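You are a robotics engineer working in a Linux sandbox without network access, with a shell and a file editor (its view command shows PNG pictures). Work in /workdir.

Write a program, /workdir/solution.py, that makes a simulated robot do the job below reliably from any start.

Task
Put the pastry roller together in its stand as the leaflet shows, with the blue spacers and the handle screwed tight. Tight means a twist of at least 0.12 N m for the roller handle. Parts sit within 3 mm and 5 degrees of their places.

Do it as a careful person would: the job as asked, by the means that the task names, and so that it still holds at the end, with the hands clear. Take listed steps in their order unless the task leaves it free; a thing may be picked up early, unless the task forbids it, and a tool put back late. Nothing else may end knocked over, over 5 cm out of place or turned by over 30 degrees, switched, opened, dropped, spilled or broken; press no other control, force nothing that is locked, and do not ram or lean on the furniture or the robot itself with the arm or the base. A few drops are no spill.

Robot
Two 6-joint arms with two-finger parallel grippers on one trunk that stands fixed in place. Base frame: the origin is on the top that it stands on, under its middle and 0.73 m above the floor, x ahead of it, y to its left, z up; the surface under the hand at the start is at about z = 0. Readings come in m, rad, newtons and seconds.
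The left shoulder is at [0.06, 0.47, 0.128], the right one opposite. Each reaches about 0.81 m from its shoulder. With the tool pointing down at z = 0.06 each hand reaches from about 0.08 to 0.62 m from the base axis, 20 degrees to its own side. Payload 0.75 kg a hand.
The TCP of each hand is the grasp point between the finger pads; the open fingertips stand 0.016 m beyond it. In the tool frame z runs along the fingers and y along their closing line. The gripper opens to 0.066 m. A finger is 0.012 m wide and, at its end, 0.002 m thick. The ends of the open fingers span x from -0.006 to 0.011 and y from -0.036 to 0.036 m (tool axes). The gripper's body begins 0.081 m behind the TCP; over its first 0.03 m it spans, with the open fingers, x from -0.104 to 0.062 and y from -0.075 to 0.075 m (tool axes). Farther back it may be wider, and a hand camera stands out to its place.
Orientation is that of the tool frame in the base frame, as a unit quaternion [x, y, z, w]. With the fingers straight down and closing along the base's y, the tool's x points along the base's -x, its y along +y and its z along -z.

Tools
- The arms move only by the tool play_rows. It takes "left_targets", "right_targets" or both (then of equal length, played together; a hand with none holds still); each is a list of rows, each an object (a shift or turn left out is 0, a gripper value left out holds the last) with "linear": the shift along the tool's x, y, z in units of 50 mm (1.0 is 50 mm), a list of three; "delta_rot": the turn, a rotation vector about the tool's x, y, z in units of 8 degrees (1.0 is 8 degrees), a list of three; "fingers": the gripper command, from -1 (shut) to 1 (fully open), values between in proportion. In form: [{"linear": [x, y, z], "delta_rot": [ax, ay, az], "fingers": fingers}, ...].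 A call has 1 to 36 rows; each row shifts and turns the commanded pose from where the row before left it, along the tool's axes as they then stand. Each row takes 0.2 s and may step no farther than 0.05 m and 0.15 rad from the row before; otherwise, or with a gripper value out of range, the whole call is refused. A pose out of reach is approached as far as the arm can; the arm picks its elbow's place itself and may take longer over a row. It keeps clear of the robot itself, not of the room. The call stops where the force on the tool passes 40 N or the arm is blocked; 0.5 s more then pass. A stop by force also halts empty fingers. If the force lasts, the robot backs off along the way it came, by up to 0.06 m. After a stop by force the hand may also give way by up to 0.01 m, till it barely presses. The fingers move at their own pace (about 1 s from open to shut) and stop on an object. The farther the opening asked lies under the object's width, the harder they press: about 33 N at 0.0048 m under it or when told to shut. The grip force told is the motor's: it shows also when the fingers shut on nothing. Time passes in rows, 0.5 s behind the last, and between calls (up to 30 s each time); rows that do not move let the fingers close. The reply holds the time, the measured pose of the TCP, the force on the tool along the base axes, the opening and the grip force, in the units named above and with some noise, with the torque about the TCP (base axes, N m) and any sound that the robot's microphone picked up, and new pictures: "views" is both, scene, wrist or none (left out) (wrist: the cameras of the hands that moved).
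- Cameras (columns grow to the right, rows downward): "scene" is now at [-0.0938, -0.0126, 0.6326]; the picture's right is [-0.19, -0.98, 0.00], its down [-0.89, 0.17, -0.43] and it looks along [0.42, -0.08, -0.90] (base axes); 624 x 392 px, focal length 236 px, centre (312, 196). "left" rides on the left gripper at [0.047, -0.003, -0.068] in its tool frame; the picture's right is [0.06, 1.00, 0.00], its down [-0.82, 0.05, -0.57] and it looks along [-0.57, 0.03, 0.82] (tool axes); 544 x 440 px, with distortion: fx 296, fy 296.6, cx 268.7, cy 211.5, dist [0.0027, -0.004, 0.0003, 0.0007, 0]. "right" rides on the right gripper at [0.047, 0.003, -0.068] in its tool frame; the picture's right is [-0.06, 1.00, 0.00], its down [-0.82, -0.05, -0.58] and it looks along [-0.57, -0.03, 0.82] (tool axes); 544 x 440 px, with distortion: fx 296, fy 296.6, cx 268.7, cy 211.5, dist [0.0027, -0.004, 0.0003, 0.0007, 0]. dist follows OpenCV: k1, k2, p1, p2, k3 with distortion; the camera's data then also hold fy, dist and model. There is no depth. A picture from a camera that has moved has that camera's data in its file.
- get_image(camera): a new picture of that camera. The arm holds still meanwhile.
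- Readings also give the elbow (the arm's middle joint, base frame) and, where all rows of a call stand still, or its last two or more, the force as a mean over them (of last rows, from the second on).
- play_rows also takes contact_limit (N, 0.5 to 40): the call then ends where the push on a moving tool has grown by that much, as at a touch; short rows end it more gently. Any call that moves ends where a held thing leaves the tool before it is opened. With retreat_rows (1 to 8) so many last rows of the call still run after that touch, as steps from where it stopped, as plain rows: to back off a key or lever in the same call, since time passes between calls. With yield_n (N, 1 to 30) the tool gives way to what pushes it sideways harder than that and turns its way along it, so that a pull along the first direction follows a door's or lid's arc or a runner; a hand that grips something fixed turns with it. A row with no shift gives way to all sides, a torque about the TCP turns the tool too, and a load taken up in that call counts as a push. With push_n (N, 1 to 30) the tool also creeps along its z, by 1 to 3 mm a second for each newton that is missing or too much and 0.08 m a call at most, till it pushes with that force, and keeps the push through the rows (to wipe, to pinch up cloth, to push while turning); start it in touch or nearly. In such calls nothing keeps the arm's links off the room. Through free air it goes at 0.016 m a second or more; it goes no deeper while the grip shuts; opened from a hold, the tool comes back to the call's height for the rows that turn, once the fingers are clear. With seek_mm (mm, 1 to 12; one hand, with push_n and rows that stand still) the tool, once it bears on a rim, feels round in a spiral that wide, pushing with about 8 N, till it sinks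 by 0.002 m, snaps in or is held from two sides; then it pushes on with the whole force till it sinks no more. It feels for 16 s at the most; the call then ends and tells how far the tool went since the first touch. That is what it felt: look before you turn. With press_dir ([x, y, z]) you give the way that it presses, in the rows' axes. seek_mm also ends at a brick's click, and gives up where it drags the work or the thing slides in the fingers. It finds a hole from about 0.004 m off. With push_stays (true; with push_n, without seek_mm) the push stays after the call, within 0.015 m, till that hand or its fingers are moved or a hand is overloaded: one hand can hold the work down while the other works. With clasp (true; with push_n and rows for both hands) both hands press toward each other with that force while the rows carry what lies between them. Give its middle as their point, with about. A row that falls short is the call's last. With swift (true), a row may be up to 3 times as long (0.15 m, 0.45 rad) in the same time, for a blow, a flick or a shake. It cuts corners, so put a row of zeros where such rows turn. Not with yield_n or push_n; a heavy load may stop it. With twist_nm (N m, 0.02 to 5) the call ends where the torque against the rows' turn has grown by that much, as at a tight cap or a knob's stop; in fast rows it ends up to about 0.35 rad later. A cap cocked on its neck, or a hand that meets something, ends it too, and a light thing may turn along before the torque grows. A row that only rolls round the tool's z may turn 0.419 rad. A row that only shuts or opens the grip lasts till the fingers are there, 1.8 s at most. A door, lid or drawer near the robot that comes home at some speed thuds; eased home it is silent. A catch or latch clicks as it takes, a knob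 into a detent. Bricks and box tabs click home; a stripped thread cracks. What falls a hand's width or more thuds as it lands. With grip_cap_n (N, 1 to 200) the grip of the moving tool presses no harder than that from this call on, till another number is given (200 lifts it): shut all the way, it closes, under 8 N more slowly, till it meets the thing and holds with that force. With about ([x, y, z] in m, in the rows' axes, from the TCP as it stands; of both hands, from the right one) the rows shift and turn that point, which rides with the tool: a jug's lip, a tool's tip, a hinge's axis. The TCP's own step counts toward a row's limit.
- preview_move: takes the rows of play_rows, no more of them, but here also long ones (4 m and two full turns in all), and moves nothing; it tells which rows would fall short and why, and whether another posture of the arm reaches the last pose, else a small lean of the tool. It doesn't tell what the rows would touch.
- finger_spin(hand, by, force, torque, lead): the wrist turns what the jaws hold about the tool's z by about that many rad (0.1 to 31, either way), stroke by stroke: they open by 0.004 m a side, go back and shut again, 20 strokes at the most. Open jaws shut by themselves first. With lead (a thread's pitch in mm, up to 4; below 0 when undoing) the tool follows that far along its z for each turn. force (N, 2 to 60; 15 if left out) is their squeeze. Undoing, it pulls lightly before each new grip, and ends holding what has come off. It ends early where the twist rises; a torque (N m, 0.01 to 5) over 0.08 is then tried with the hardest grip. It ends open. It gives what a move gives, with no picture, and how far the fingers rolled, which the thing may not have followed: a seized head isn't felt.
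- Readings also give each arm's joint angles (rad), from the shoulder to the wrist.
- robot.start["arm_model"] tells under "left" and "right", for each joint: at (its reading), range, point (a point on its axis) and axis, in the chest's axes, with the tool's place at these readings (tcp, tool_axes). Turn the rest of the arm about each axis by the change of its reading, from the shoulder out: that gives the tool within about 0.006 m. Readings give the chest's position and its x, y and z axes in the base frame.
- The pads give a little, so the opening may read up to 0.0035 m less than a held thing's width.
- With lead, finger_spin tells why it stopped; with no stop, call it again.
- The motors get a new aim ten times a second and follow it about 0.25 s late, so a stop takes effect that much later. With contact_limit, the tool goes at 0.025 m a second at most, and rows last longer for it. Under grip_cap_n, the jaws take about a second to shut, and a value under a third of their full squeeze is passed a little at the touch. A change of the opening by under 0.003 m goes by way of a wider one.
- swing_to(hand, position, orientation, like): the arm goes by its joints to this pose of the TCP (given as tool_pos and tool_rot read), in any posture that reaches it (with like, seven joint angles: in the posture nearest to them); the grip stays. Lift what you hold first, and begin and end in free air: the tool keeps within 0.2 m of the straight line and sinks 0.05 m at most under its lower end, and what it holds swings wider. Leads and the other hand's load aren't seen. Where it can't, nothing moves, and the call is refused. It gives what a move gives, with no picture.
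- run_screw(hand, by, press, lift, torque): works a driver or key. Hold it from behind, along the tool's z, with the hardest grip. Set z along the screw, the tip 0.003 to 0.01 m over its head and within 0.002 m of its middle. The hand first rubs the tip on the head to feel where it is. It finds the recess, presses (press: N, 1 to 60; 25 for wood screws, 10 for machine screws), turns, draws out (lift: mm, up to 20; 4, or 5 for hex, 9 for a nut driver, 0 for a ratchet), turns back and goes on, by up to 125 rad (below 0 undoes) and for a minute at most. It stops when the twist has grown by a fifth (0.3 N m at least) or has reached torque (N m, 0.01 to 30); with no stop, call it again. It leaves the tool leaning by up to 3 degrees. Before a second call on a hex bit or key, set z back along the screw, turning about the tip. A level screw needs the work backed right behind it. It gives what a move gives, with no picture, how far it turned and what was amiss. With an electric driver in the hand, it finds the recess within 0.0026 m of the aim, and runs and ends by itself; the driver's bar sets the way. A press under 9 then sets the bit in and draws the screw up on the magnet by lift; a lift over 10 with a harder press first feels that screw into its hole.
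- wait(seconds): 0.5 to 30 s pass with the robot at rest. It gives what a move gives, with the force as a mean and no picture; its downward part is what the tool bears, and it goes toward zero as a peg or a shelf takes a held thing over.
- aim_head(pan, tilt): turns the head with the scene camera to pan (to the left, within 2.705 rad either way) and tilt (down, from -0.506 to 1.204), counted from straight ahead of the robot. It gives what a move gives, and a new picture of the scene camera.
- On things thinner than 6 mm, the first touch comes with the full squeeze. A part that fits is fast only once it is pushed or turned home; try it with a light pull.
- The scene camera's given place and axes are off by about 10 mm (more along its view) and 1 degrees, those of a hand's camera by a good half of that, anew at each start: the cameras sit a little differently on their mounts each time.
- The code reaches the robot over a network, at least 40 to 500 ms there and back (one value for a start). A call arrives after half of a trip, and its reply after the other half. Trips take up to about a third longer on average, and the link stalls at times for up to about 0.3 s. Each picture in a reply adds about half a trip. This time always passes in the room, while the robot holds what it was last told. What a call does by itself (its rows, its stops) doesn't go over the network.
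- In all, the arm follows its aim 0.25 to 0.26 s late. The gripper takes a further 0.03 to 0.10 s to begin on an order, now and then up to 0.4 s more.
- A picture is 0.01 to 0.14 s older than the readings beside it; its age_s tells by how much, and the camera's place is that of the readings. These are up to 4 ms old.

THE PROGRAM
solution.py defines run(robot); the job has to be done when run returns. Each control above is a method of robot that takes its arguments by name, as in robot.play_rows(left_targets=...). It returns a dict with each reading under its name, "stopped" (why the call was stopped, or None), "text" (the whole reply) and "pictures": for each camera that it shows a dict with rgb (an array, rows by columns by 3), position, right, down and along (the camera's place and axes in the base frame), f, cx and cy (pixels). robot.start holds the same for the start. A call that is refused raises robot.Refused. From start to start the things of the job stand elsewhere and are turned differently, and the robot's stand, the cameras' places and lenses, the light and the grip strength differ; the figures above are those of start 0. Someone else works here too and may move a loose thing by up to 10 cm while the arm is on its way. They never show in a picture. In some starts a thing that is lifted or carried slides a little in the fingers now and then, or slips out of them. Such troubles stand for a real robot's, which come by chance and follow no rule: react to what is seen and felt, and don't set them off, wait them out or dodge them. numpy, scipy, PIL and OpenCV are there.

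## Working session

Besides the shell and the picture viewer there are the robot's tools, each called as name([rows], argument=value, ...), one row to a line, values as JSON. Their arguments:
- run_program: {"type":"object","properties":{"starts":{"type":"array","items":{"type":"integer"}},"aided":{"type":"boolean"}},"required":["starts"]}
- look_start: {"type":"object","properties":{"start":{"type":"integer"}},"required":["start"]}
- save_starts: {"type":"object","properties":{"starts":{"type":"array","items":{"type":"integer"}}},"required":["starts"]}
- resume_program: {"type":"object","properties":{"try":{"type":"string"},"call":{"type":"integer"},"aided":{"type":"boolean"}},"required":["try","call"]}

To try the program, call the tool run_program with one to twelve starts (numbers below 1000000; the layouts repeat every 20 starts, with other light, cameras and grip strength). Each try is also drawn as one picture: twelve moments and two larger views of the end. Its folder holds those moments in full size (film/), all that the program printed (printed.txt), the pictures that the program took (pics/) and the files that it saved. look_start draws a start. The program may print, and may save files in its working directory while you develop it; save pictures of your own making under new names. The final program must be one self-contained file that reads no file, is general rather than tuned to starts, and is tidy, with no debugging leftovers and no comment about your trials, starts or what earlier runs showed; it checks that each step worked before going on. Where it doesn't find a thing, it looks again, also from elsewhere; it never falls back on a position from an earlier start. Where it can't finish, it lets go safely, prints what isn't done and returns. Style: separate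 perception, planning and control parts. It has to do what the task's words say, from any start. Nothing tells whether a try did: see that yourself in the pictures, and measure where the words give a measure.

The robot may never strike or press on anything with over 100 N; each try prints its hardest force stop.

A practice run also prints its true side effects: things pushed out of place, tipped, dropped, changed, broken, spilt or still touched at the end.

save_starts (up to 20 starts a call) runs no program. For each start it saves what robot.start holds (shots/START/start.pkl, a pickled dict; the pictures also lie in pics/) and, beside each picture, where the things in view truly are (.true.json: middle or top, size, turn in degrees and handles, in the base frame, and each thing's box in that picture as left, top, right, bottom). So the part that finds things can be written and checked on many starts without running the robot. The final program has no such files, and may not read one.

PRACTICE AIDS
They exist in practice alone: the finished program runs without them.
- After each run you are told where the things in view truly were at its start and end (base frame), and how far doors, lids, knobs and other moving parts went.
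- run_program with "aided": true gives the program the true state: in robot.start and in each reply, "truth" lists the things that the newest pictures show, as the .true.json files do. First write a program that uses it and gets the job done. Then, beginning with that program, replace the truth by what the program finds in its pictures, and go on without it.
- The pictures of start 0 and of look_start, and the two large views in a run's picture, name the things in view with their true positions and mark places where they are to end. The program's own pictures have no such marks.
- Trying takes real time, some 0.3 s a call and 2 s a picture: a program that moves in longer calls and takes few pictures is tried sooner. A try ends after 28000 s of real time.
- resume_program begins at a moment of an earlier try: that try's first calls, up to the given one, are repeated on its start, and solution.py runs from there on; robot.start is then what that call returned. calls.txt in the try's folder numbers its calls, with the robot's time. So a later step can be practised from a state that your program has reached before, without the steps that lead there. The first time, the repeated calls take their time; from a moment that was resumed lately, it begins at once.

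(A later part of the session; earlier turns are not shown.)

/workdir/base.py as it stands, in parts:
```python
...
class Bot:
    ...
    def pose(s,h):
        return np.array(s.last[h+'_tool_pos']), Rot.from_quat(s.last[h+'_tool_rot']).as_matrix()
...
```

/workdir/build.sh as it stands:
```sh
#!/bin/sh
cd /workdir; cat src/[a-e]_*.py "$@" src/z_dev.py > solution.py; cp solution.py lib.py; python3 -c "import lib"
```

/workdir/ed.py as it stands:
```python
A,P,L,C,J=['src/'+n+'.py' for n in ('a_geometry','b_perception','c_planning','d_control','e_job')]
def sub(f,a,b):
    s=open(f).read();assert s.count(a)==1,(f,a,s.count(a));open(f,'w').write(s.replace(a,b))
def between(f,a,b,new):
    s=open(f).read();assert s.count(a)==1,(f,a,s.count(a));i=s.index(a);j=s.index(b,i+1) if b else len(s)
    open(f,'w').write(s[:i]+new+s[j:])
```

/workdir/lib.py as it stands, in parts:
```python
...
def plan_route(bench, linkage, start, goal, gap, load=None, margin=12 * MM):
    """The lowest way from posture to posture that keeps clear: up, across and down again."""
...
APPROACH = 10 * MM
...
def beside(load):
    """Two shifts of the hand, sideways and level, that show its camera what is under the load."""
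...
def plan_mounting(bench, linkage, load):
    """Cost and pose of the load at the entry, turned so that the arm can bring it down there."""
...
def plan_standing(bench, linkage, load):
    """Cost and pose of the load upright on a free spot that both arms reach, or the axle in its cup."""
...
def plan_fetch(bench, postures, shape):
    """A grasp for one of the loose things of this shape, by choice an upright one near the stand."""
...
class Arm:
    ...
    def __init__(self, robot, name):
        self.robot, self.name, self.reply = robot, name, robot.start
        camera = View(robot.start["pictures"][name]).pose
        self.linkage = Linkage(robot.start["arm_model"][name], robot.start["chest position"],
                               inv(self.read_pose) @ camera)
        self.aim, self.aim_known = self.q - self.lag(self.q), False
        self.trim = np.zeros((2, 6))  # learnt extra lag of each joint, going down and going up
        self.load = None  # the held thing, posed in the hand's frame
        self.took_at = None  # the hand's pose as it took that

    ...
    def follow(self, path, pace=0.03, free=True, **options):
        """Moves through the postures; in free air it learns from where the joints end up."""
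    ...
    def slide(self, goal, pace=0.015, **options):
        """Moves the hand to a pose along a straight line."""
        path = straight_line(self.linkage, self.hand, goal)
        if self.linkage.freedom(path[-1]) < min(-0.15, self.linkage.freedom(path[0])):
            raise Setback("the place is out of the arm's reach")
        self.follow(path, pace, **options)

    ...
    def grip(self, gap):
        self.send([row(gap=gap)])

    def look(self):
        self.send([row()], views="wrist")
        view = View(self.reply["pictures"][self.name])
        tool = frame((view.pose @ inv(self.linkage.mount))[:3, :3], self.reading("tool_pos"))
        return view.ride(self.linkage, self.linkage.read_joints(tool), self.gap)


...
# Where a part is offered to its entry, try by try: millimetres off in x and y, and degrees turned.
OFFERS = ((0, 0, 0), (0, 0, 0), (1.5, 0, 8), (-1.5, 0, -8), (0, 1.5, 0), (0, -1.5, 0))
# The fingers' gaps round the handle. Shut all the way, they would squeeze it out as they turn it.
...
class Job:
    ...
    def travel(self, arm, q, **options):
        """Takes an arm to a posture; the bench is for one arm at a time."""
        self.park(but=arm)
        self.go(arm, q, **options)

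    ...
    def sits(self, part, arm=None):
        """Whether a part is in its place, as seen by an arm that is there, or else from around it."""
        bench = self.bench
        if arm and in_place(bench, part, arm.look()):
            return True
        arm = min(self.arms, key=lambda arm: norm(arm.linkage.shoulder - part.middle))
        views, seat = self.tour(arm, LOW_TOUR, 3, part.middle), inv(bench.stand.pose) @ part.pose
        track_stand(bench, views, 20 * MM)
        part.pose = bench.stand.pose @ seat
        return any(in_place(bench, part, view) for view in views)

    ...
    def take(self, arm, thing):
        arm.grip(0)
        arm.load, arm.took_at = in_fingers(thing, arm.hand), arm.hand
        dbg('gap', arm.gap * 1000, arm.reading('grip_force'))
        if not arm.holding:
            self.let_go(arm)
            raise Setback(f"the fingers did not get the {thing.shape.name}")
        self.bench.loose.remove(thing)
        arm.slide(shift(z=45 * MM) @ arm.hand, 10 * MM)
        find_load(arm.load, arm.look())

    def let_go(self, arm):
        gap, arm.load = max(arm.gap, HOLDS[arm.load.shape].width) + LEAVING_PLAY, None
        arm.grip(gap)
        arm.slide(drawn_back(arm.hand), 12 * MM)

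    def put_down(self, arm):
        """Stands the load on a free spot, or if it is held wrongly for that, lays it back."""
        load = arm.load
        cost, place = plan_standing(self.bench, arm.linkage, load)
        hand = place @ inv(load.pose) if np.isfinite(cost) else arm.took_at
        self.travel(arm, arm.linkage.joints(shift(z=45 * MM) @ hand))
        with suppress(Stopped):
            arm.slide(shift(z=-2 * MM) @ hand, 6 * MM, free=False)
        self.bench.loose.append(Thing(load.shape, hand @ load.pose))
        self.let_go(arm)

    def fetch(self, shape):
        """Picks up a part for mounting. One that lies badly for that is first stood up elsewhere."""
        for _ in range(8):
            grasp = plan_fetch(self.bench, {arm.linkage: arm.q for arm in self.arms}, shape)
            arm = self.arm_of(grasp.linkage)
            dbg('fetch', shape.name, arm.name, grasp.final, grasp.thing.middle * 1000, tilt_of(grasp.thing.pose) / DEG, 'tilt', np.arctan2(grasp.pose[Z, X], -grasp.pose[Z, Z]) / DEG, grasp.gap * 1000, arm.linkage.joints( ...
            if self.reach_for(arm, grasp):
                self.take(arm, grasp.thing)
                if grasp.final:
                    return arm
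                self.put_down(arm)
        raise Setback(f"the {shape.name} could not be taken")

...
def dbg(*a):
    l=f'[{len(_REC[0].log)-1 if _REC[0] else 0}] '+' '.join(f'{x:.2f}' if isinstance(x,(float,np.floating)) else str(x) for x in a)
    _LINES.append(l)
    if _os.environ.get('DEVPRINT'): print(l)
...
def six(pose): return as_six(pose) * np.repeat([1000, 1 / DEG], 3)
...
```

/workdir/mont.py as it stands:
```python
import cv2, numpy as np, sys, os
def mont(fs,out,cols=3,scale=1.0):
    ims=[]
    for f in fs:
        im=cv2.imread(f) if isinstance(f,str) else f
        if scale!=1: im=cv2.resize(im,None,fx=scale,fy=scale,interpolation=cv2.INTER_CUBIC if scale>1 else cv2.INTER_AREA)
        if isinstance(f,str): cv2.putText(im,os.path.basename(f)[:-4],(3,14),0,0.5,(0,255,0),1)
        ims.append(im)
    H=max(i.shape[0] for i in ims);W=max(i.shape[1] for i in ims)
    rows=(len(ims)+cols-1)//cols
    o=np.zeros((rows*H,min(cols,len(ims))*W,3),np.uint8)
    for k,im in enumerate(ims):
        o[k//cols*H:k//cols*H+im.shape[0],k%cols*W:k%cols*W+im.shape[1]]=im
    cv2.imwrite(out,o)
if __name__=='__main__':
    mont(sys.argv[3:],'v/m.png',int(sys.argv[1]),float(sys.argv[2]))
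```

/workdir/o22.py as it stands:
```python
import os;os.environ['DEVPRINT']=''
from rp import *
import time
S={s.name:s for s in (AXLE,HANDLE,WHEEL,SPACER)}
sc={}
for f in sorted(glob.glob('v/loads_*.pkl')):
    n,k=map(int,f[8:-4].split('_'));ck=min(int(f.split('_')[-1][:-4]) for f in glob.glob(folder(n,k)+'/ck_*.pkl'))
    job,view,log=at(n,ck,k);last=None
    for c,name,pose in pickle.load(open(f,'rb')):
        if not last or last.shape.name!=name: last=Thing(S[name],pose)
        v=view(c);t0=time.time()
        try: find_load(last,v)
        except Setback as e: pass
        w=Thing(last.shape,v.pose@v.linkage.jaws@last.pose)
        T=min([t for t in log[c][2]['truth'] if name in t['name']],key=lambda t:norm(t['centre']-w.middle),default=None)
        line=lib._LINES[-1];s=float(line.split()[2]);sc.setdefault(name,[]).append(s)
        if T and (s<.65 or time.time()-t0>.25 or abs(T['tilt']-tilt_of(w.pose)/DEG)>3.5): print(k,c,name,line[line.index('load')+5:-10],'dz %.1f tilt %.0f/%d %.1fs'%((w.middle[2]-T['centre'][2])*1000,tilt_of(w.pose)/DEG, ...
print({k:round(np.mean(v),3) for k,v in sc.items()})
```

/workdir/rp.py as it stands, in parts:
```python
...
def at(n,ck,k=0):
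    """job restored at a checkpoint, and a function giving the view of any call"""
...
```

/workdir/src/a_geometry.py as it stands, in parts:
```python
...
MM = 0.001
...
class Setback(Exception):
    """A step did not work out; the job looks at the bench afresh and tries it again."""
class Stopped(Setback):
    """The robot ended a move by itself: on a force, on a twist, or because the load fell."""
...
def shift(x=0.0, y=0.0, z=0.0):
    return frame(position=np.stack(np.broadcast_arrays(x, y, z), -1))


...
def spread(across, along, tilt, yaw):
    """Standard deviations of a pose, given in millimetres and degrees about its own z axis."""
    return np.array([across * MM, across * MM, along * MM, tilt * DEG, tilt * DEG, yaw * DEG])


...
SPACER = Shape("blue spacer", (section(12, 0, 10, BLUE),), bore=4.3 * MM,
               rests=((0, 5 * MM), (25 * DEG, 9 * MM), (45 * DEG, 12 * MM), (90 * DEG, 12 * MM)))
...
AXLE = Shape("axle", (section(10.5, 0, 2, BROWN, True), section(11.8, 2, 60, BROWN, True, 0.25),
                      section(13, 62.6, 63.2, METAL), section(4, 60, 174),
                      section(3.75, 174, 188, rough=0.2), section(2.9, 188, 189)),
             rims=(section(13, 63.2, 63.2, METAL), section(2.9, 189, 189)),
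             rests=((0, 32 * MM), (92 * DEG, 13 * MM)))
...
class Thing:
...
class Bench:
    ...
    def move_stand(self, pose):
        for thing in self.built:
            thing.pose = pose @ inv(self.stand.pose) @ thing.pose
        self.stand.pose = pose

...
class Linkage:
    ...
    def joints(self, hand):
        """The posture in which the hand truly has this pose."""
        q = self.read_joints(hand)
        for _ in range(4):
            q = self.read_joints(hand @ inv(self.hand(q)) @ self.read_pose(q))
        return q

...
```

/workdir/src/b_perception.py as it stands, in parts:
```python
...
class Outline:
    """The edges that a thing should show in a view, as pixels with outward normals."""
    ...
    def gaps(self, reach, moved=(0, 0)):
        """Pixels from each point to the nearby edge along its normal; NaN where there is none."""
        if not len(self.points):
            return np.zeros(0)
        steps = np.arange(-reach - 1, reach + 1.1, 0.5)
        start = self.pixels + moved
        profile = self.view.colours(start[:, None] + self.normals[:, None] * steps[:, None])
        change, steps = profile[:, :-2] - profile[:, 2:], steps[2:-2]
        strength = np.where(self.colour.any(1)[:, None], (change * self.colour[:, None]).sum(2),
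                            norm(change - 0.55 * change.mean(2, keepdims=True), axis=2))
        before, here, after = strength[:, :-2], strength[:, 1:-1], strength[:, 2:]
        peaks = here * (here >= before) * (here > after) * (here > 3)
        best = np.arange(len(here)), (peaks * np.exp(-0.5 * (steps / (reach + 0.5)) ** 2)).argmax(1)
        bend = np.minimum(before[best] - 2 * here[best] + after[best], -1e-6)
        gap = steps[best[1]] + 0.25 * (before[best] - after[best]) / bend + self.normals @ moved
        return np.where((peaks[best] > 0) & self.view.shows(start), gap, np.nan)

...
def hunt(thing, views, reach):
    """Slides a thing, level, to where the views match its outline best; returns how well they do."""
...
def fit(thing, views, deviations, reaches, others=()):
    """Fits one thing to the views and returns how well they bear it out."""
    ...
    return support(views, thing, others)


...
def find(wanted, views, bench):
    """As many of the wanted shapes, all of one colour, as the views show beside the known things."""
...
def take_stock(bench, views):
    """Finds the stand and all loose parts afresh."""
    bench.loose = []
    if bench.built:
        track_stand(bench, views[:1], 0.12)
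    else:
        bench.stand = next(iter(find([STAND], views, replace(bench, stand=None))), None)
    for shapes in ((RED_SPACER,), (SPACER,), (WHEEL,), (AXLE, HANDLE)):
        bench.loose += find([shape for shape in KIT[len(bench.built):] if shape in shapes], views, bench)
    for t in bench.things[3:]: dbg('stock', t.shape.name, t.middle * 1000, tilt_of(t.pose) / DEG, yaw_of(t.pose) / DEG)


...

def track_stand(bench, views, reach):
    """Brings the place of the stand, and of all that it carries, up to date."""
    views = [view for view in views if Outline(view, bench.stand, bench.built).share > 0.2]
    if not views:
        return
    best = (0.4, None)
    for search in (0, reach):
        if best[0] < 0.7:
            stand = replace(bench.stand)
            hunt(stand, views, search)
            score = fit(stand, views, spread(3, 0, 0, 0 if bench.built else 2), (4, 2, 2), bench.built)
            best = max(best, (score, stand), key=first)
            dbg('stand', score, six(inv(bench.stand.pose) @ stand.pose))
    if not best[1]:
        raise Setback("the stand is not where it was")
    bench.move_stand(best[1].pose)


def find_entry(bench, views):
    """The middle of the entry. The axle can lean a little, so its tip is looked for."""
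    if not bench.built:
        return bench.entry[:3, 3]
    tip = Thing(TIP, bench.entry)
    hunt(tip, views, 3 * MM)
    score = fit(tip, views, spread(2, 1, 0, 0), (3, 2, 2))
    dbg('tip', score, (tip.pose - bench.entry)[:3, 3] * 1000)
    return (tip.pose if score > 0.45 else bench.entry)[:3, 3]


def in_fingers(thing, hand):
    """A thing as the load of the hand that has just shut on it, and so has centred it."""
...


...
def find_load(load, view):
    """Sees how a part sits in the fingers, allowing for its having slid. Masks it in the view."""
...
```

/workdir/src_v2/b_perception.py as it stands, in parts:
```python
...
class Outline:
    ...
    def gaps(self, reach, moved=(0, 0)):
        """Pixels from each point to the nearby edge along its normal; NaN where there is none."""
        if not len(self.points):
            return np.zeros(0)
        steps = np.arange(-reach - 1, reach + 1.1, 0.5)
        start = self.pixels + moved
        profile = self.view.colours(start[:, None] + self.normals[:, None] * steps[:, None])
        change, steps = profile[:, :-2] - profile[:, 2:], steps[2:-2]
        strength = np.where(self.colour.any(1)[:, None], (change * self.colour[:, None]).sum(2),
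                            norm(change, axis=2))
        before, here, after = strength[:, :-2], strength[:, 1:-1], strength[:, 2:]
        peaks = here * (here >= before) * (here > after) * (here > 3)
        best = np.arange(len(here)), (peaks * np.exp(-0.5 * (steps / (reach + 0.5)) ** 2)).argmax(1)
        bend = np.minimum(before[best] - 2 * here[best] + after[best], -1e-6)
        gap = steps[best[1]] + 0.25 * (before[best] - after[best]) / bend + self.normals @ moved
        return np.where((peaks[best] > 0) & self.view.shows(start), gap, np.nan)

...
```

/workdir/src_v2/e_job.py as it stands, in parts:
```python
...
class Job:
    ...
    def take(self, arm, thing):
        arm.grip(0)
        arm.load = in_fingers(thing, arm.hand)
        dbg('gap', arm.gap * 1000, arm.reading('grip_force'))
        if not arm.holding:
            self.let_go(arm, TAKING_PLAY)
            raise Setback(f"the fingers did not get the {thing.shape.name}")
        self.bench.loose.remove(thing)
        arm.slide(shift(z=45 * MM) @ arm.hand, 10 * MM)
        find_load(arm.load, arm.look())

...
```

```bash
cd /workdir && python3 - <<'E'
from ed import *
sub(P,"""                            norm(change - 0.55 * change.mean(2, keepdims=True), axis=2))""","""                            norm(change, axis=2))""")
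between(J,'    def put_down(','    def fetch(','''    def put_down(self, arm):
        """Stands the load on a free spot, or if it is held wrongly for that, lays it back."""
        load = arm.load
        cost, place = plan_standing(self.bench, arm.linkage, load)
        if np.isinf(cost):
            place = arm.took_from
        self.travel(arm, arm.linkage.joints(shift(z=45 * MM) @ place @ inv(load.pose)))
        with suppress(Setback):
            find_load(load, arm.look())
        with suppress(Stopped):
            for z in (35 * MM, -2 * MM):
                arm.slide(shift(z=z) @ place @ inv(load.pose), 6 * MM, free=False)
        self.bench.loose.append(Thing(load.shape, place))
        self.let_go(arm)

''')
sub(J,"        arm.load, arm.took_at = in_fingers(thing, arm.hand), arm.hand\n","        arm.load = in_fingers(thing, arm.hand)\n        arm.took_from = arm.hand @ arm.load.pose\n")
sub(C,"self.took_at = None  # the hand's pose as it took that","self.took_from = None  # the pose in which that lay")
sub(J,"(1.5, 0, 8), (-1.5, 0, -8)","(1.5, 0, 12), (-1.5, 0, -12)")
between(P,'def track_stand(','def find_entry(','''def track_stand(bench, views):
    """Brings the place of the stand, and of all that it carries, up to date."""
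    views = [view for view in views if Outline(view, bench.stand, bench.built).share > 0.2]
    if not views:
        return
    best = (0.4, None)
    for search in (0, 0.02, 0.12):
        if best[0] < 0.6:
            stand = replace(bench.stand)
            hunt(stand, views, search)
            score = fit(stand, views, spread(3, 0, 0, 0 if bench.built else 2), (4, 2, 2), bench.built)
            best = max(best, (score - search, stand), key=first)
            dbg('stand', score, six(inv(bench.stand.pose) @ stand.pose))
    if not best[1]:
        raise Setback("the stand is not where it was")
    bench.move_stand(best[1].pose)


''')
sub(P,"track_stand(bench, views[:1], 0.12)","track_stand(bench, views[:1])")
s=open(J).read().replace("track_stand(bench, views, 20 * MM)","track_stand(bench, views)");open(J,'w').write(s)
E
cat > x_mischief.py <<'E'

# dev: provoke drops and slides
_fetch,_take=Job.fetch,Job.take
def _plan(job):
    if not hasattr(job,'mis'):
        r=np.random.default_rng(int(abs(job.robot.start['left_tool_pos'][0])*1e4+abs(job.robot.start['right_tool_pos'][1])*1e8))
        job.mis={0:r.choice(['drop','slide','drop']),8:r.choice(['drop','slide','drop']),int(r.choice([1,3,5,7])):'drop',int(r.choice([2,4,6])):'drop'};job.mr=r
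        dbg('MISCHIEF',job.mis)
    return job.mis
def _f(job,shape):
    arm=_fetch(job,shape);n=len(job.bench.built)
    if _plan(job).get(n)=='drop':
        del job.mis[n]
        e=plan_mounting(job.bench,arm.linkage,arm.load)[1]@shift(z=APPROACH)@inv(arm.load.pose)@beside(arm.load)
        e=min(e,key=lambda h:norm((h-arm.hand)[:3,3]))
        route=plan_route(job.bench,arm.linkage,arm.q,arm.linkage.joints(e),arm.gap,arm.load)
        arm.follow(route[:max(2,int(len(route)*job.mr.uniform(.3,.9)))]);arm.grip(arm.gap+.008);arm.grip(0);dbg('DROPPED',shape.name)
        raise Stopped('dropped '+shape.name)
    return arm
def _t(job,arm,thing):
    n=len(job.bench.built)
    if _plan(job).get(n)=='slide' and thing.upright:
        del job.mis[n];d=shift(z=job.mr.uniform(.012,.03));dbg('SLID',d[2,3]*1000)
        arm.slide(d@arm.hand);thing.pose=d@thing.pose
    _take(job,arm,thing)
Job.fetch,Job.take=_f,_t
E
./build.sh x_mischief.py; python3 o22.py | tail -n 8; cat > o15.py <<'E'
from rp import *
job,view,log=at(20,201,50);b=job.bench;b.loose=[t for t in b.loose if t.shape is not SPACER]
os.environ['DEVPRINT']=''
b.loose+=find([SPACER],[view(205)],b)
g=plan_fetch(b,{a.linkage:a.q for a in job.arms},SPACER);print(g.hand,g.gap,g.final,g.linkage.joints(g.hand))
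job,view,log=at(20,49,55);b=job.bench;b.loose=[t for t in b.loose if t.shape is not AXLE]
b.loose+=find([AXLE],[view(c) for c in range(82,101) if log[c][2].get('pictures')],b)
g=plan_fetch(b,{a.linkage:a.q for a in job.arms},AXLE);print(g.hand,g.gap,g.final,g.linkage.joints(g.hand),g.pose[2])
E
python3 o15.py
```

```text
45 402 handle 0.61 [  0.38   0.23 -18.41  -0.82  -0.36   0.24] dz -0.6 tilt 1/0 0.2s
47 311 handle 0.64 [-0.01  0.2  -0.54 -0.54 -0.02  1.41] dz 0.3 tilt 1/0 0.0s
53 111 blue spacer 0.58 [-0.13 -0.07  0.65  0.41  1.47  0.01] dz -0.6 tilt 1/1 0.0s
55 61 axle 0.77 [  1.45  -3.6  -23.71  -0.76   0.19  -8.37 dz -2.1 tilt 2/0 0.3s
55 63 axle 0.66 [-18.78  23.56   5.17  10.84  11.52 -14.31 dz -0.9 tilt 18/18 0.9s
55 65 axle 0.59 [-21.06  17.56   4.06   8.72   7.84   8.49 dz 1.4 tilt 14/23 1.0s
59 269 handle 0.59 [ 1.24  0.86  0.56 -0.69  1.57  0.32] dz 0.1 tilt 4/4 0.0s
{'wheel': np.float64(0.816), 'blue spacer': np.float64(0.828), 'handle': np.float64(0.795), 'axle': np.float64(0.784)}
[[-0.89  0.42  0.17  0.13]
 [ 0.44  0.87  0.23  0.29]
 [-0.05  0.28 -0.96  0.02]
 [ 0.    0.    0.    1.  ]] 0.044 True [-1.43 -0.1   2.48  0.19  0.98 -1.16]
[[ 0.36  0.65  0.67  0.29]
 [ 0.93 -0.27 -0.24  0.18]
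 [ 0.03  0.71 -0.71  0.03]
 [ 0.    0.    0.    1.  ]] 0.019 True [-1.21  0.13  2.4   1.58  0.56 -0.56] [-1.    0.   -0.09  0.08]
```

run_program(starts=[56,57,58,70,65,75,61,73,62,68], aided=true)

```text
start 56: the program ran to its end; ended at 928 s after 442 calls; force stops 0; side effects: none; picture: runs/021_start56/film.png
truly, at the start (base frame, m): roller axle middle [0.38, 0.2, 0.103], turned -70.0 degrees; fluted wheel middle [0.324, -0.089, 0.019], turned 162.0 degrees; blue spacer middle [0.449, 0.249, 0.014], turned -40.0 degrees; fluted wheel middle [0.366, -0.209, 0.019], turned 24.0 degrees; blue spacer middle [0.225, 0.377, 0.014], turned 34.0 degrees; fluted wheel middle [0.457, 0.049, 0.019], turned -100.0 degrees; blue spacer middle [0.216, 0.119, 0.014], turned -74.0 degrees; fluted wheel middle [0.276, -0.283, 0.019], turned -58.0 degrees; roller handle middle [0.415, -0.12, 0.041], turned -12.0 degrees; roller stand middle [0.33, 0.05, 0.034], turned -90.0 degrees; red spacer middle [0.32, 0.35, 0.019], turned -90.0 degrees; roller board middle [0.35, 0.05, 0.02], turned -90.0 degrees; red spacer middle [0.29, 0.233, 0.019], turned -90.0 degrees; red spacer middle [0.41, 0.295, 0.019], turned -90.0 degrees; roller leaflet middle [0.623, 0.05, 0.133], turned -90.0 degrees
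truly, at the end (base frame, m): roller axle middle [0.33, 0.05, 0.119], turned -30.0 degrees; fluted wheel middle [0.33, 0.05, 0.129], turned -73.0 degrees; fluted wheel middle [0.33, 0.049, 0.159], turned -56.0 degrees; fluted wheel middle [0.33, 0.05, 0.099], turned -112.0 degrees; fluted wheel middle [0.331, 0.05, 0.189], turned -7.0 degrees; roller handle middle [0.33, 0.05, 0.232], turned -31.0 degrees; red spacer middle [0.32, 0.35, 0.019], turned -90.0 degrees; red spacer middle [0.41, 0.295, 0.019], turned -90.0 degrees; red spacer middle [0.29, 0.233, 0.019], turned -90.0 degrees; blue tray middle [0.495, -0.78, 0.013], turned -90.0 degrees
Trying again, as dropped axle.
Trying again, as dropped wheel.
Trying again, as dropped blue spacer.
Trying again, as dropped handle.
The pastry roller is put together, and its handle is tight.
real 966 cpu 54 mem 221

start 57: the program ran to its end; ended at 1229 s after 534 calls; force stops 0; side effects: none; picture: runs/021_start57/film.png
truly, at the start (base frame, m): roller axle middle [0.33, 0.1, 0.103], turned -70.0 degrees; fluted wheel middle [0.397, -0.069, 0.019], turned -120.0 degrees; blue spacer middle [0.17, 0.245, 0.014], turned 73.0 degrees; fluted wheel middle [0.182, -0.371, 0.019], turned -163.0 degrees; blue spacer middle [0.319, 0.054, 0.014], turned 66.0 degrees; fluted wheel middle [0.446, -0.323, 0.019], turned -120.0 degrees; blue spacer middle [0.39, 0.071, 0.014], turned 35.0 degrees; fluted wheel middle [0.159, -0.05, 0.019], turned -25.0 degrees; roller handle middle [0.442, -0.22, 0.041], turned 175.0 degrees; roller stand middle [0.28, -0.05, 0.034], turned -90.0 degrees; roller board middle [0.3, -0.05, 0.02], turned -90.0 degrees; roller leaflet middle [0.57, -0.05, 0.133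], turned -90.0 degrees; red spacer middle [0.27, 0.25, 0.019], turned -90.0 degrees; red spacer middle [0.36, 0.195, 0.019], turned -90.0 degrees; red spacer middle [0.24, 0.133, 0.019], turned -90.0 degrees
truly, at the end (base frame, m): roller axle middle [0.28, -0.05, 0.119], turned 145.0 degrees; fluted wheel middle [0.28, -0.05, 0.129], turned 169.0 degrees; fluted wheel middle [0.28, -0.05, 0.189], turned 31.0 degrees; fluted wheel middle [0.28, -0.05, 0.159], turned -78.0 degrees; fluted wheel middle [0.28, -0.05, 0.099], turned -118.0 degrees; roller handle middle [0.28, -0.05, 0.232], turned 126.0 degrees; red spacer middle [0.325, 0.293, 0.019], turned -121.0 degrees; red spacer middle [0.27, 0.25, 0.019], turned -90.0 degrees; red spacer middle [0.36, 0.195, 0.019], turned -90.0 degrees
Trying again, as dropped axle.
Trying again, as the stand is not where it was.
Trying again, as dropped wheel.
Trying again, as dropped blue spacer.
Trying again, as dropped handle.
Trying again, as the handle is not where it was.
The pastry roller is put together, and its handle is tight.
real 1390 cpu 91 mem 232

start 58: the program ran to its end; ended at 839 s after 210 calls; force stops 0; side effects: none; picture: runs/021_start58/film.png
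truly, at the start (base frame, m): roller axle middle [0.33, 0.1, 0.103], turned -70.0 degrees; fluted wheel middle [0.225, -0.19, 0.019], turned -90.0 degrees; blue spacer middle [0.214, 0.245, 0.014], turned -127.0 degrees; fluted wheel middle [0.141, -0.21, 0.019], turned -143.0 degrees; blue spacer middle [0.137, -0.096, 0.014], turned -112.0 degrees; fluted wheel middle [0.227, -0.357, 0.019], turned -170.0 degrees; blue spacer middle [0.401, 0.178, 0.014], turned -112.0 degrees; fluted wheel middle [0.314, -0.183, 0.019], turned 9.0 degrees; roller handle middle [0.395, -0.2, 0.041], turned 165.0 degrees; red spacer middle [0.36, 0.195, 0.019], turned -90.0 degrees; red spacer middle [0.24, 0.133, 0.019], turned -90.0 degrees; roller stand middle [0.28, -0.05, 0.034], turned -90.0 degrees; red spacer middle [0.27, 0.25, 0.019], turned -90.0 degrees; roller board middle [0.3, -0.05, 0.02], turned -90.0 degrees; roller leaflet middle [0.57, -0.05, 0.133], turned -90.0 degrees
truly, at the end (base frame, m): roller axle middle [0.373, 0.521, 0.014], turned 6.0 degrees; fluted wheel middle [0.225, -0.19, 0.019], turned -90.0 degrees; blue spacer middle [0.214, 0.245, 0.014], turned -127.0 degrees; fluted wheel middle [0.141, -0.21, 0.019], turned -143.0 degrees; blue spacer middle [0.137, -0.096, 0.014], turned -112.0 degrees; fluted wheel middle [0.227, -0.357, 0.019], turned -170.0 degrees; blue spacer middle [0.401, 0.178, 0.014], turned -112.0 degrees; fluted wheel middle [0.314, -0.183, 0.019], turned 9.0 degrees; roller handle middle [0.395, -0.2, 0.041], turned 165.0 degrees; red spacer middle [0.27, 0.25, 0.019], turned -90.0 degrees; red spacer middle [0.36, 0.195, 0.019], turned -90.0 degrees
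Trying again, as dropped axle.
Trying again, as no axle is in sight.
Trying again, as no axle is in sight.
Trying again, as no axle is in sight.
Trying again, as no axle is in sight.
Trying again, as no axle is in sight.
Trying again, as no axle is in sight.
Giving up, as no axle is in sight. Not done: mounting the axle, mounting the wheel, mounting the blue spacer, mounting the wheel, mounting the blue spacer, mounting the wheel, mounting the blue spacer, mounting the wheel, mounting the handle, tightening the handle.
real 776 cpu 184 mem 228

start 70: the program ran to its end; ended at 729 s after 190 calls; force stops 0; side effects: none; picture: runs/021_start70/film.png
truly, at the start (base frame, m): roller axle middle [0.33, 0.2, 0.103], turned -70.0 degrees; fluted wheel middle [0.248, -0.13, 0.019], turned 150.0 degrees; blue spacer middle [0.26, 0.156, 0.014], turned 177.0 degrees; fluted wheel middle [0.391, -0.059, 0.019], turned -75.0 degrees; blue spacer middle [0.124, 0.282, 0.011], turned 120.0 degrees; fluted wheel middle [0.134, -0.158, 0.019], turned 45.0 degrees; blue spacer middle [0.238, 0.29, 0.014], turned 41.0 degrees; fluted wheel middle [0.399, -0.203, 0.019], turned 112.0 degrees; roller handle middle [0.327, -0.272, 0.041], turned -112.0 degrees; roller stand middle [0.28, 0.05, 0.034], turned -90.0 degrees; roller board middle [0.3, 0.05, 0.02], turned -90.0 degrees; red spacer middle [0.36, 0.295, 0.019], turned -90.0 degrees; red spacer middle [0.27, 0.35, 0.019], turned -90.0 degrees; roller leaflet middle [0.57, 0.05, 0.133], turned -90.0 degrees; red spacer middle [0.24, 0.233, 0.019], turned -90.0 degrees
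truly, at the end (base frame, m): roller axle middle [0.142, 0.661, 0.014], turned -2.0 degrees; fluted wheel middle [0.248, -0.13, 0.019], turned 150.0 degrees; blue spacer middle [0.26, 0.156, 0.014], turned 177.0 degrees; fluted wheel middle [0.391, -0.059, 0.019], turned -75.0 degrees; blue spacer middle [0.124, 0.282, 0.011], turned 120.0 degrees; fluted wheel middle [0.134, -0.158, 0.019], turned 45.0 degrees; blue spacer middle [0.238, 0.29, 0.014], turned 41.0 degrees; fluted wheel middle [0.399, -0.203, 0.019], turned 112.0 degrees; roller handle middle [0.327, -0.272, 0.041], turned -112.0 degrees; red spacer middle [0.27, 0.35, 0.019], turned -90.0 degrees; red spacer middle [0.36, 0.295, 0.019], turned -90.0 degrees; red spacer middle [0.24, 0.233, 0.019], turned -90.0 degrees; blue tray middle [0.445, -0.78, 0.013], turned -90.0 degrees
Trying again, as dropped axle.
Trying again, as stopped in row 16 (left hand): the held thing left the tool; the commanded pose is now the measured one.
Trying again, as no axle is in sight.
Trying again, as no axle is in sight.
Trying again, as no axle is in sight.
Trying again, as no axle is in sight.
Trying again, as no axle is in sight.
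Giving up, as no axle is in sight. Not done: mounting the axle, mounting the wheel, mounting the blue spacer, mounting the wheel, mounting the blue spacer, mounting the wheel, mounting the blue spacer, mounting the wheel, mounting the handle, tightening the handle.
real 668 cpu 143 mem 223

start 65: the program ran to its end; ended at 1115 s after 535 calls; force stops 0; side effects: none; picture: runs/021_start65/film.png
truly, at the start (base frame, m): roller axle middle [0.38, 0.05, 0.103], turned -70.0 degrees; fluted wheel middle [0.445, -0.034, 0.019], turned 90.0 degrees; blue spacer middle [0.244, 0.239, 0.014], turned -86.0 degrees; fluted wheel middle [0.192, -0.347, 0.019], turned -46.0 degrees; blue spacer middle [0.23, -0.03, 0.014], turned 161.0 degrees; fluted wheel middle [0.467, -0.161, 0.019], turned 103.0 degrees; blue spacer middle [0.206, 0.048, 0.014], turned 179.0 degrees; fluted wheel middle [0.435, -0.413, 0.019], turned -101.0 degrees; roller handle middle [0.379, -0.225, 0.041], turned -6.0 degrees; roller stand middle [0.33, -0.1, 0.034], turned -90.0 degrees; roller board middle [0.35, -0.1, 0.02], turned -90.0 degrees; red spacer middle [0.29, 0.083, 0.019], turned -90.0 degrees; red spacer middle [0.32, 0.2, 0.019], turned -90.0 degrees; red spacer middle [0.41, 0.145, 0.019], turned -90.0 degrees; roller leaflet middle [0.62, -0.1, 0.133], turned -90.0 degrees
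truly, at the end (base frame, m): roller axle middle [0.33, -0.1, 0.119], turned 25.0 degrees; fluted wheel middle [0.33, -0.1, 0.189], turned 47.0 degrees; fluted wheel middle [0.329, -0.1, 0.099], turned 53.0 degrees; fluted wheel middle [0.33, -0.1, 0.159], turned 49.0 degrees; fluted wheel middle [0.33, -0.1, 0.129], turned -37.0 degrees; roller handle middle [0.33, -0.1, 0.232], turned 57.0 degrees; red spacer middle [0.32, 0.2, 0.019], turned -90.0 degrees
Trying again, as dropped axle.
Trying again, as dropped blue spacer.
Trying again, as dropped wheel.
Trying again, as dropped handle.
Trying again, as the handle is not where it was.
The pastry roller is put together, and its handle is tight.
real 1314 cpu 64 mem 235

start 75: the program ran to its end; ended at 903 s after 233 calls; force stops 0; side effects: none; picture: runs/021_start75/film.png
truly, at the start (base frame, m): roller axle middle [0.33, 0.15, 0.103], turned -70.0 degrees; fluted wheel middle [0.413, -0.003, 0.019], turned 17.0 degrees; blue spacer middle [0.181, -0.038, 0.014], turned 113.0 degrees; fluted wheel middle [0.169, -0.282, 0.019], turned -55.0 degrees; blue spacer middle [0.174, 0.091, 0.014], turned 18.0 degrees; fluted wheel middle [0.273, -0.134, 0.019], turned 165.0 degrees; blue spacer middle [0.368, 0.299, 0.014], turned -177.0 degrees; fluted wheel middle [0.177, -0.134, 0.019], turned -92.0 degrees; roller handle middle [0.408, -0.276, 0.041], turned 73.0 degrees; red spacer middle [0.36, 0.245, 0.019], turned -90.0 degrees; red spacer middle [0.27, 0.3, 0.019], turned -90.0 degrees; red spacer middle [0.24, 0.183, 0.019], turned -90.0 degrees; roller stand middle [0.28, 0.0, 0.034], turned -90.0 degrees; roller board middle [0.3, 0.0, 0.02], turned -90.0 degrees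; roller leaflet middle [0.57, 0.0, 0.133], turned -90.0 degrees
truly, at the end (base frame, m): roller axle middle [0.292, 0.107, 0.043], turned -105.0 degrees; fluted wheel middle [0.417, -0.001, 0.019], turned 22.0 degrees; blue spacer middle [0.181, -0.038, 0.014], turned 113.0 degrees; fluted wheel middle [0.169, -0.282, 0.019], turned -55.0 degrees; blue spacer middle [0.174, 0.091, 0.014], turned 18.0 degrees; fluted wheel middle [0.273, -0.134, 0.019], turned 165.0 degrees; blue spacer middle [0.368, 0.299, 0.014], turned -177.0 degrees; fluted wheel middle [0.177, -0.134, 0.019], turned -92.0 degrees; roller handle middle [0.408, -0.276, 0.041], turned 73.0 degrees; red spacer middle [0.27, 0.3, 0.019], turned -90.0 degrees; red spacer middle [0.36, 0.245, 0.019], turned -90.0 degrees; red spacer middle [0.24, 0.183, 0.019], turned -90.0 degrees; blue tray middle [0.445, -0.83, 0.013], turned -90.0 degrees
Trying again, as dropped axle.
Trying again, as the axle is not in its place.
Trying again, as no axle is in sight.
Trying again, as no axle is in sight.
Trying again, as no axle is in sight.
Trying again, as no axle is in sight.
Trying again, as no axle is in sight.
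Giving up, as no axle is in sight. Not done: mounting the axle, mounting the wheel, mounting the blue spacer, mounting the wheel, mounting the blue spacer, mounting the wheel, mounting the blue spacer, mounting the wheel, mounting the handle, tightening the handle.
real 818 cpu 207 mem 225

start 61: the program ran to its end; ended at 755 s after 185 calls; force stops 0; side effects: none; picture: runs/021_start61/film.png
truly, at the start (base frame, m): roller axle middle [0.38, 0.15, 0.103], turned -70.0 degrees; fluted wheel middle [0.459, 0.072, 0.019], turned 42.0 degrees; blue spacer middle [0.307, -0.113, 0.014], turned 59.0 degrees; fluted wheel middle [0.201, -0.185, 0.019], turned -5.0 degrees; blue spacer middle [0.426, 0.19, 0.014], turned -28.0 degrees; fluted wheel middle [0.313, -0.274, 0.019], turned 81.0 degrees; blue spacer middle [0.193, 0.099, 0.014], turned 23.0 degrees; fluted wheel middle [0.454, -0.034, 0.019], turned 107.0 degrees; roller handle middle [0.443, -0.143, 0.041], turned -21.0 degrees; red spacer middle [0.29, 0.183, 0.019], turned -90.0 degrees; roller stand middle [0.33, 0.0, 0.034], turned -90.0 degrees; red spacer middle [0.32, 0.3, 0.019], turned -90.0 degrees; roller board middle [0.35, 0.0, 0.02], turned -90.0 degrees; red spacer middle [0.41, 0.245, 0.019], turned -90.0 degrees; roller leaflet middle [0.62, 0.0, 0.133], turned -90.0 degrees
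truly, at the end (base frame, m): roller axle middle [0.463, 0.108, 0.04], turned -85.0 degrees; fluted wheel middle [0.459, 0.072, 0.019], turned 42.0 degrees; blue spacer middle [0.307, -0.113, 0.014], turned 59.0 degrees; fluted wheel middle [0.201, -0.185, 0.019], turned -5.0 degrees; blue spacer middle [0.426, 0.19, 0.014], turned -28.0 degrees; fluted wheel middle [0.313, -0.274, 0.019], turned 81.0 degrees; blue spacer middle [0.193, 0.099, 0.014], turned 23.0 degrees; fluted wheel middle [0.454, -0.034, 0.019], turned 107.0 degrees; roller handle middle [0.443, -0.143, 0.041], turned -21.0 degrees; red spacer middle [0.32, 0.3, 0.019], turned -90.0 degrees; red spacer middle [0.41, 0.245, 0.019], turned -90.0 degrees; red spacer middle [0.29, 0.183, 0.019], turned -90.0 degrees
Trying again, as dropped axle.
Trying again, as the axle is not where it was.
Trying again, as no axle is in sight.
Trying again, as no axle is in sight.
Trying again, as no axle is within reach.
Trying again, as no axle is in sight.
Trying again, as no axle is within reach.
Giving up, as no axle is in sight. Not done: mounting the axle, mounting the wheel, mounting the blue spacer, mounting the wheel, mounting the blue spacer, mounting the wheel, mounting the blue spacer, mounting the wheel, mounting the handle, tightening the handle.
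real 686 cpu 169 mem 228

start 73: the program ran to its end; ended at 776 s after 186 calls; force stops 0; side effects: none; picture: runs/021_start73/film.png
truly, at the start (base frame, m): roller axle middle [0.38, 0.15, 0.103], turned -70.0 degrees; fluted wheel middle [0.452, 0.05, 0.019], turned 9.0 degrees; blue spacer middle [0.216, -0.136, 0.014], turned -162.0 degrees; fluted wheel middle [0.467, -0.259, 0.019], turned 45.0 degrees; blue spacer middle [0.192, 0.119, 0.014], turned 149.0 degrees; fluted wheel middle [0.282, -0.271, 0.019], turned -155.0 degrees; blue spacer middle [0.425, 0.285, 0.014], turned 31.0 degrees; fluted wheel middle [0.468, -0.151, 0.019], turned 28.0 degrees; roller handle middle [0.379, -0.326, 0.041], turned -85.0 degrees; red spacer middle [0.29, 0.183, 0.019], turned -90.0 degrees; roller stand middle [0.33, 0.0, 0.034], turned -90.0 degrees; roller board middle [0.35, 0.0, 0.02], turned -90.0 degrees; red spacer middle [0.41, 0.245, 0.019], turned -90.0 degrees; red spacer middle [0.32, 0.3, 0.019], turned -90.0 degrees; roller leaflet middle [0.625, 0.019, 0.133], turned -90.0 degrees
truly, at the end (base frame, m): roller axle middle [0.296, 0.152, 0.034], turned 1.0 degrees; fluted wheel middle [0.452, 0.05, 0.019], turned 9.0 degrees; blue spacer middle [0.216, -0.136, 0.014], turned -162.0 degrees; fluted wheel middle [0.467, -0.259, 0.019], turned 45.0 degrees; blue spacer middle [0.192, 0.119, 0.014], turned 149.0 degrees; fluted wheel middle [0.282, -0.271, 0.019], turned -155.0 degrees; blue spacer middle [0.425, 0.285, 0.014], turned 31.0 degrees; fluted wheel middle [0.468, -0.151, 0.019], turned 28.0 degrees; roller handle middle [0.379, -0.326, 0.041], turned -85.0 degrees; red spacer middle [0.32, 0.3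, 0.019], turned -90.0 degrees; red spacer middle [0.41, 0.245, 0.019], turned -90.0 degrees; red spacer middle [0.29, 0.183, 0.019], turned -90.0 degrees
Trying again, as dropped axle.
Trying again, as the axle is not where it was.
Trying again, as no axle is in sight.
Trying again, as no axle is in sight.
Trying again, as no axle is in sight.
Trying again, as no axle is in sight.
Trying again, as no axle is in sight.
Giving up, as no axle is in sight. Not done: mounting the axle, mounting the wheel, mounting the blue spacer, mounting the wheel, mounting the blue spacer, mounting the wheel, mounting the blue spacer, mounting the wheel, mounting the handle, tightening the handle.
real 748 cpu 193 mem 228

start 62: the program ran to its end; ended at 719 s after 181 calls; force stops 0; side effects: none; picture: runs/021_start62/film.png
truly, at the start (base frame, m): roller axle middle [0.33, 0.2, 0.103], turned -70.0 degrees; fluted wheel middle [0.42, 0.061, 0.019], turned -75.0 degrees; blue spacer middle [0.141, -0.06, 0.014], turned -85.0 degrees; fluted wheel middle [0.135, -0.169, 0.019], turned 62.0 degrees; blue spacer middle [0.145, 0.001, 0.014], turned 77.0 degrees; fluted wheel middle [0.216, 0.165, 0.019], turned 78.0 degrees; blue spacer middle [0.395, 0.12, 0.014], turned 2.0 degrees; fluted wheel middle [0.346, -0.264, 0.019], turned -66.0 degrees; roller handle middle [0.428, -0.248, 0.041], turned 68.0 degrees; red spacer middle [0.24, 0.233, 0.019], turned -90.0 degrees; roller stand middle [0.28, 0.05, 0.034], turned -90.0 degrees; roller board middle [0.3, 0.05, 0.02], turned -90.0 degrees; red spacer middle [0.36, 0.295, 0.019], turned -90.0 degrees; red spacer middle [0.27, 0.35, 0.019], turned -90.0 degrees; roller leaflet middle [0.57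, 0.05, 0.133], turned -90.0 degrees
truly, at the end (base frame, m): roller axle middle [0.351, 0.318, 0.023], turned 146.0 degrees; fluted wheel middle [0.42, 0.061, 0.019], turned -75.0 degrees; blue spacer middle [0.141, -0.06, 0.014], turned -85.0 degrees; fluted wheel middle [0.135, -0.169, 0.019], turned 62.0 degrees; blue spacer middle [0.145, 0.001, 0.014], turned 77.0 degrees; fluted wheel middle [0.216, 0.165, 0.019], turned 78.0 degrees; blue spacer middle [0.395, 0.12, 0.014], turned 2.0 degrees; fluted wheel middle [0.346, -0.264, 0.019], turned -66.0 degrees; roller handle middle [0.428, -0.248, 0.041], turned 68.0 degrees; red spacer middle [0.27, 0.35, 0.019], turned -90.0 degrees; red spacer middle [0.362, 0.296, 0.019], turned -89.0 degrees; red spacer middle [0.24, 0.233, 0.019], turned -90.0 degrees; blue tray middle [0.445, -0.78, 0.013], turned -90.0 degrees
Trying again, as dropped axle.
Trying again, as no axle is within reach.
Trying again, as no axle is in sight.
Trying again, as no axle is within reach.
Trying again, as no axle is in sight.
Trying again, as no axle is in sight.
Trying again, as no axle is within reach.
Giving up, as no axle is in sight. Not done: mounting the axle, mounting the wheel, mounting the blue spacer, mounting the wheel, mounting the blue spacer, mounting the wheel, mounting the blue spacer, mounting the wheel, mounting the handle, tightening the handle.
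real 658 cpu 149 mem 228

start 68: the program ran to its end; ended at 1171 s after 483 calls; force stops 0; side effects: none; picture: runs/021_start68/film.png
truly, at the start (base frame, m): roller axle middle [0.33, 0.15, 0.103], turned -70.0 degrees; fluted wheel middle [0.131, -0.243, 0.019], turned -118.0 degrees; blue spacer middle [0.428, 0.144, 0.014], turned 39.0 degrees; fluted wheel middle [0.183, -0.142, 0.019], turned -104.0 degrees; blue spacer middle [0.145, 0.01, 0.014], turned 161.0 degrees; fluted wheel middle [0.4, -0.08, 0.019], turned -52.0 degrees; blue spacer middle [0.318, 0.277, 0.014], turned -4.0 degrees; fluted wheel middle [0.333, -0.315, 0.019], turned -27.0 degrees; roller handle middle [0.437, 0.014, 0.041], turned 133.0 degrees; red spacer middle [0.36, 0.245, 0.019], turned -90.0 degrees; roller stand middle [0.28, 0.0, 0.034], turned -90.0 degrees; red spacer middle [0.27, 0.3, 0.019], turned -90.0 degrees; roller board middle [0.3, 0.0, 0.02], turned -90.0 degrees; red spacer middle [0.24, 0.183, 0.019], turned -90.0 degrees; roller leaflet middle [0.57, 0.0, 0.133], turned -90.0 degrees
truly, at the end (base frame, m): roller axle middle [0.281, -0.001, 0.119], turned 85.0 degrees; fluted wheel middle [0.281, -0.001, 0.189], turned 41.0 degrees; fluted wheel middle [0.28, -0.001, 0.129], turned 133.0 degrees; fluted wheel middle [0.28, -0.001, 0.099], turned 92.0 degrees; fluted wheel middle [0.281, -0.001, 0.159], turned -106.0 degrees; roller handle middle [0.281, -0.001, 0.232], turned -15.0 degrees; red spacer middle [0.27, 0.3, 0.019], turned -90.0 degrees; red spacer middle [0.36, 0.245, 0.019], turned -90.0 degrees; red spacer middle [0.24, 0.183, 0.019], turned -90.0 degrees; blue tray middle [0.445, -0.83, 0.013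], turned -90.0 degrees
Trying again, as dropped axle.
Trying again, as dropped wheel.
Trying again, as stopped in row 9 (right hand): the held thing left the tool; the commanded pose is now the measured one.
Trying again, as dropped blue spacer.
Trying again, as no handle is within reach.
Trying again, as dropped handle.
Trying again, as the handle is not where it was.
The pastry roller is put together, and its handle is tight.
real 1180 cpu 71 mem 232
```

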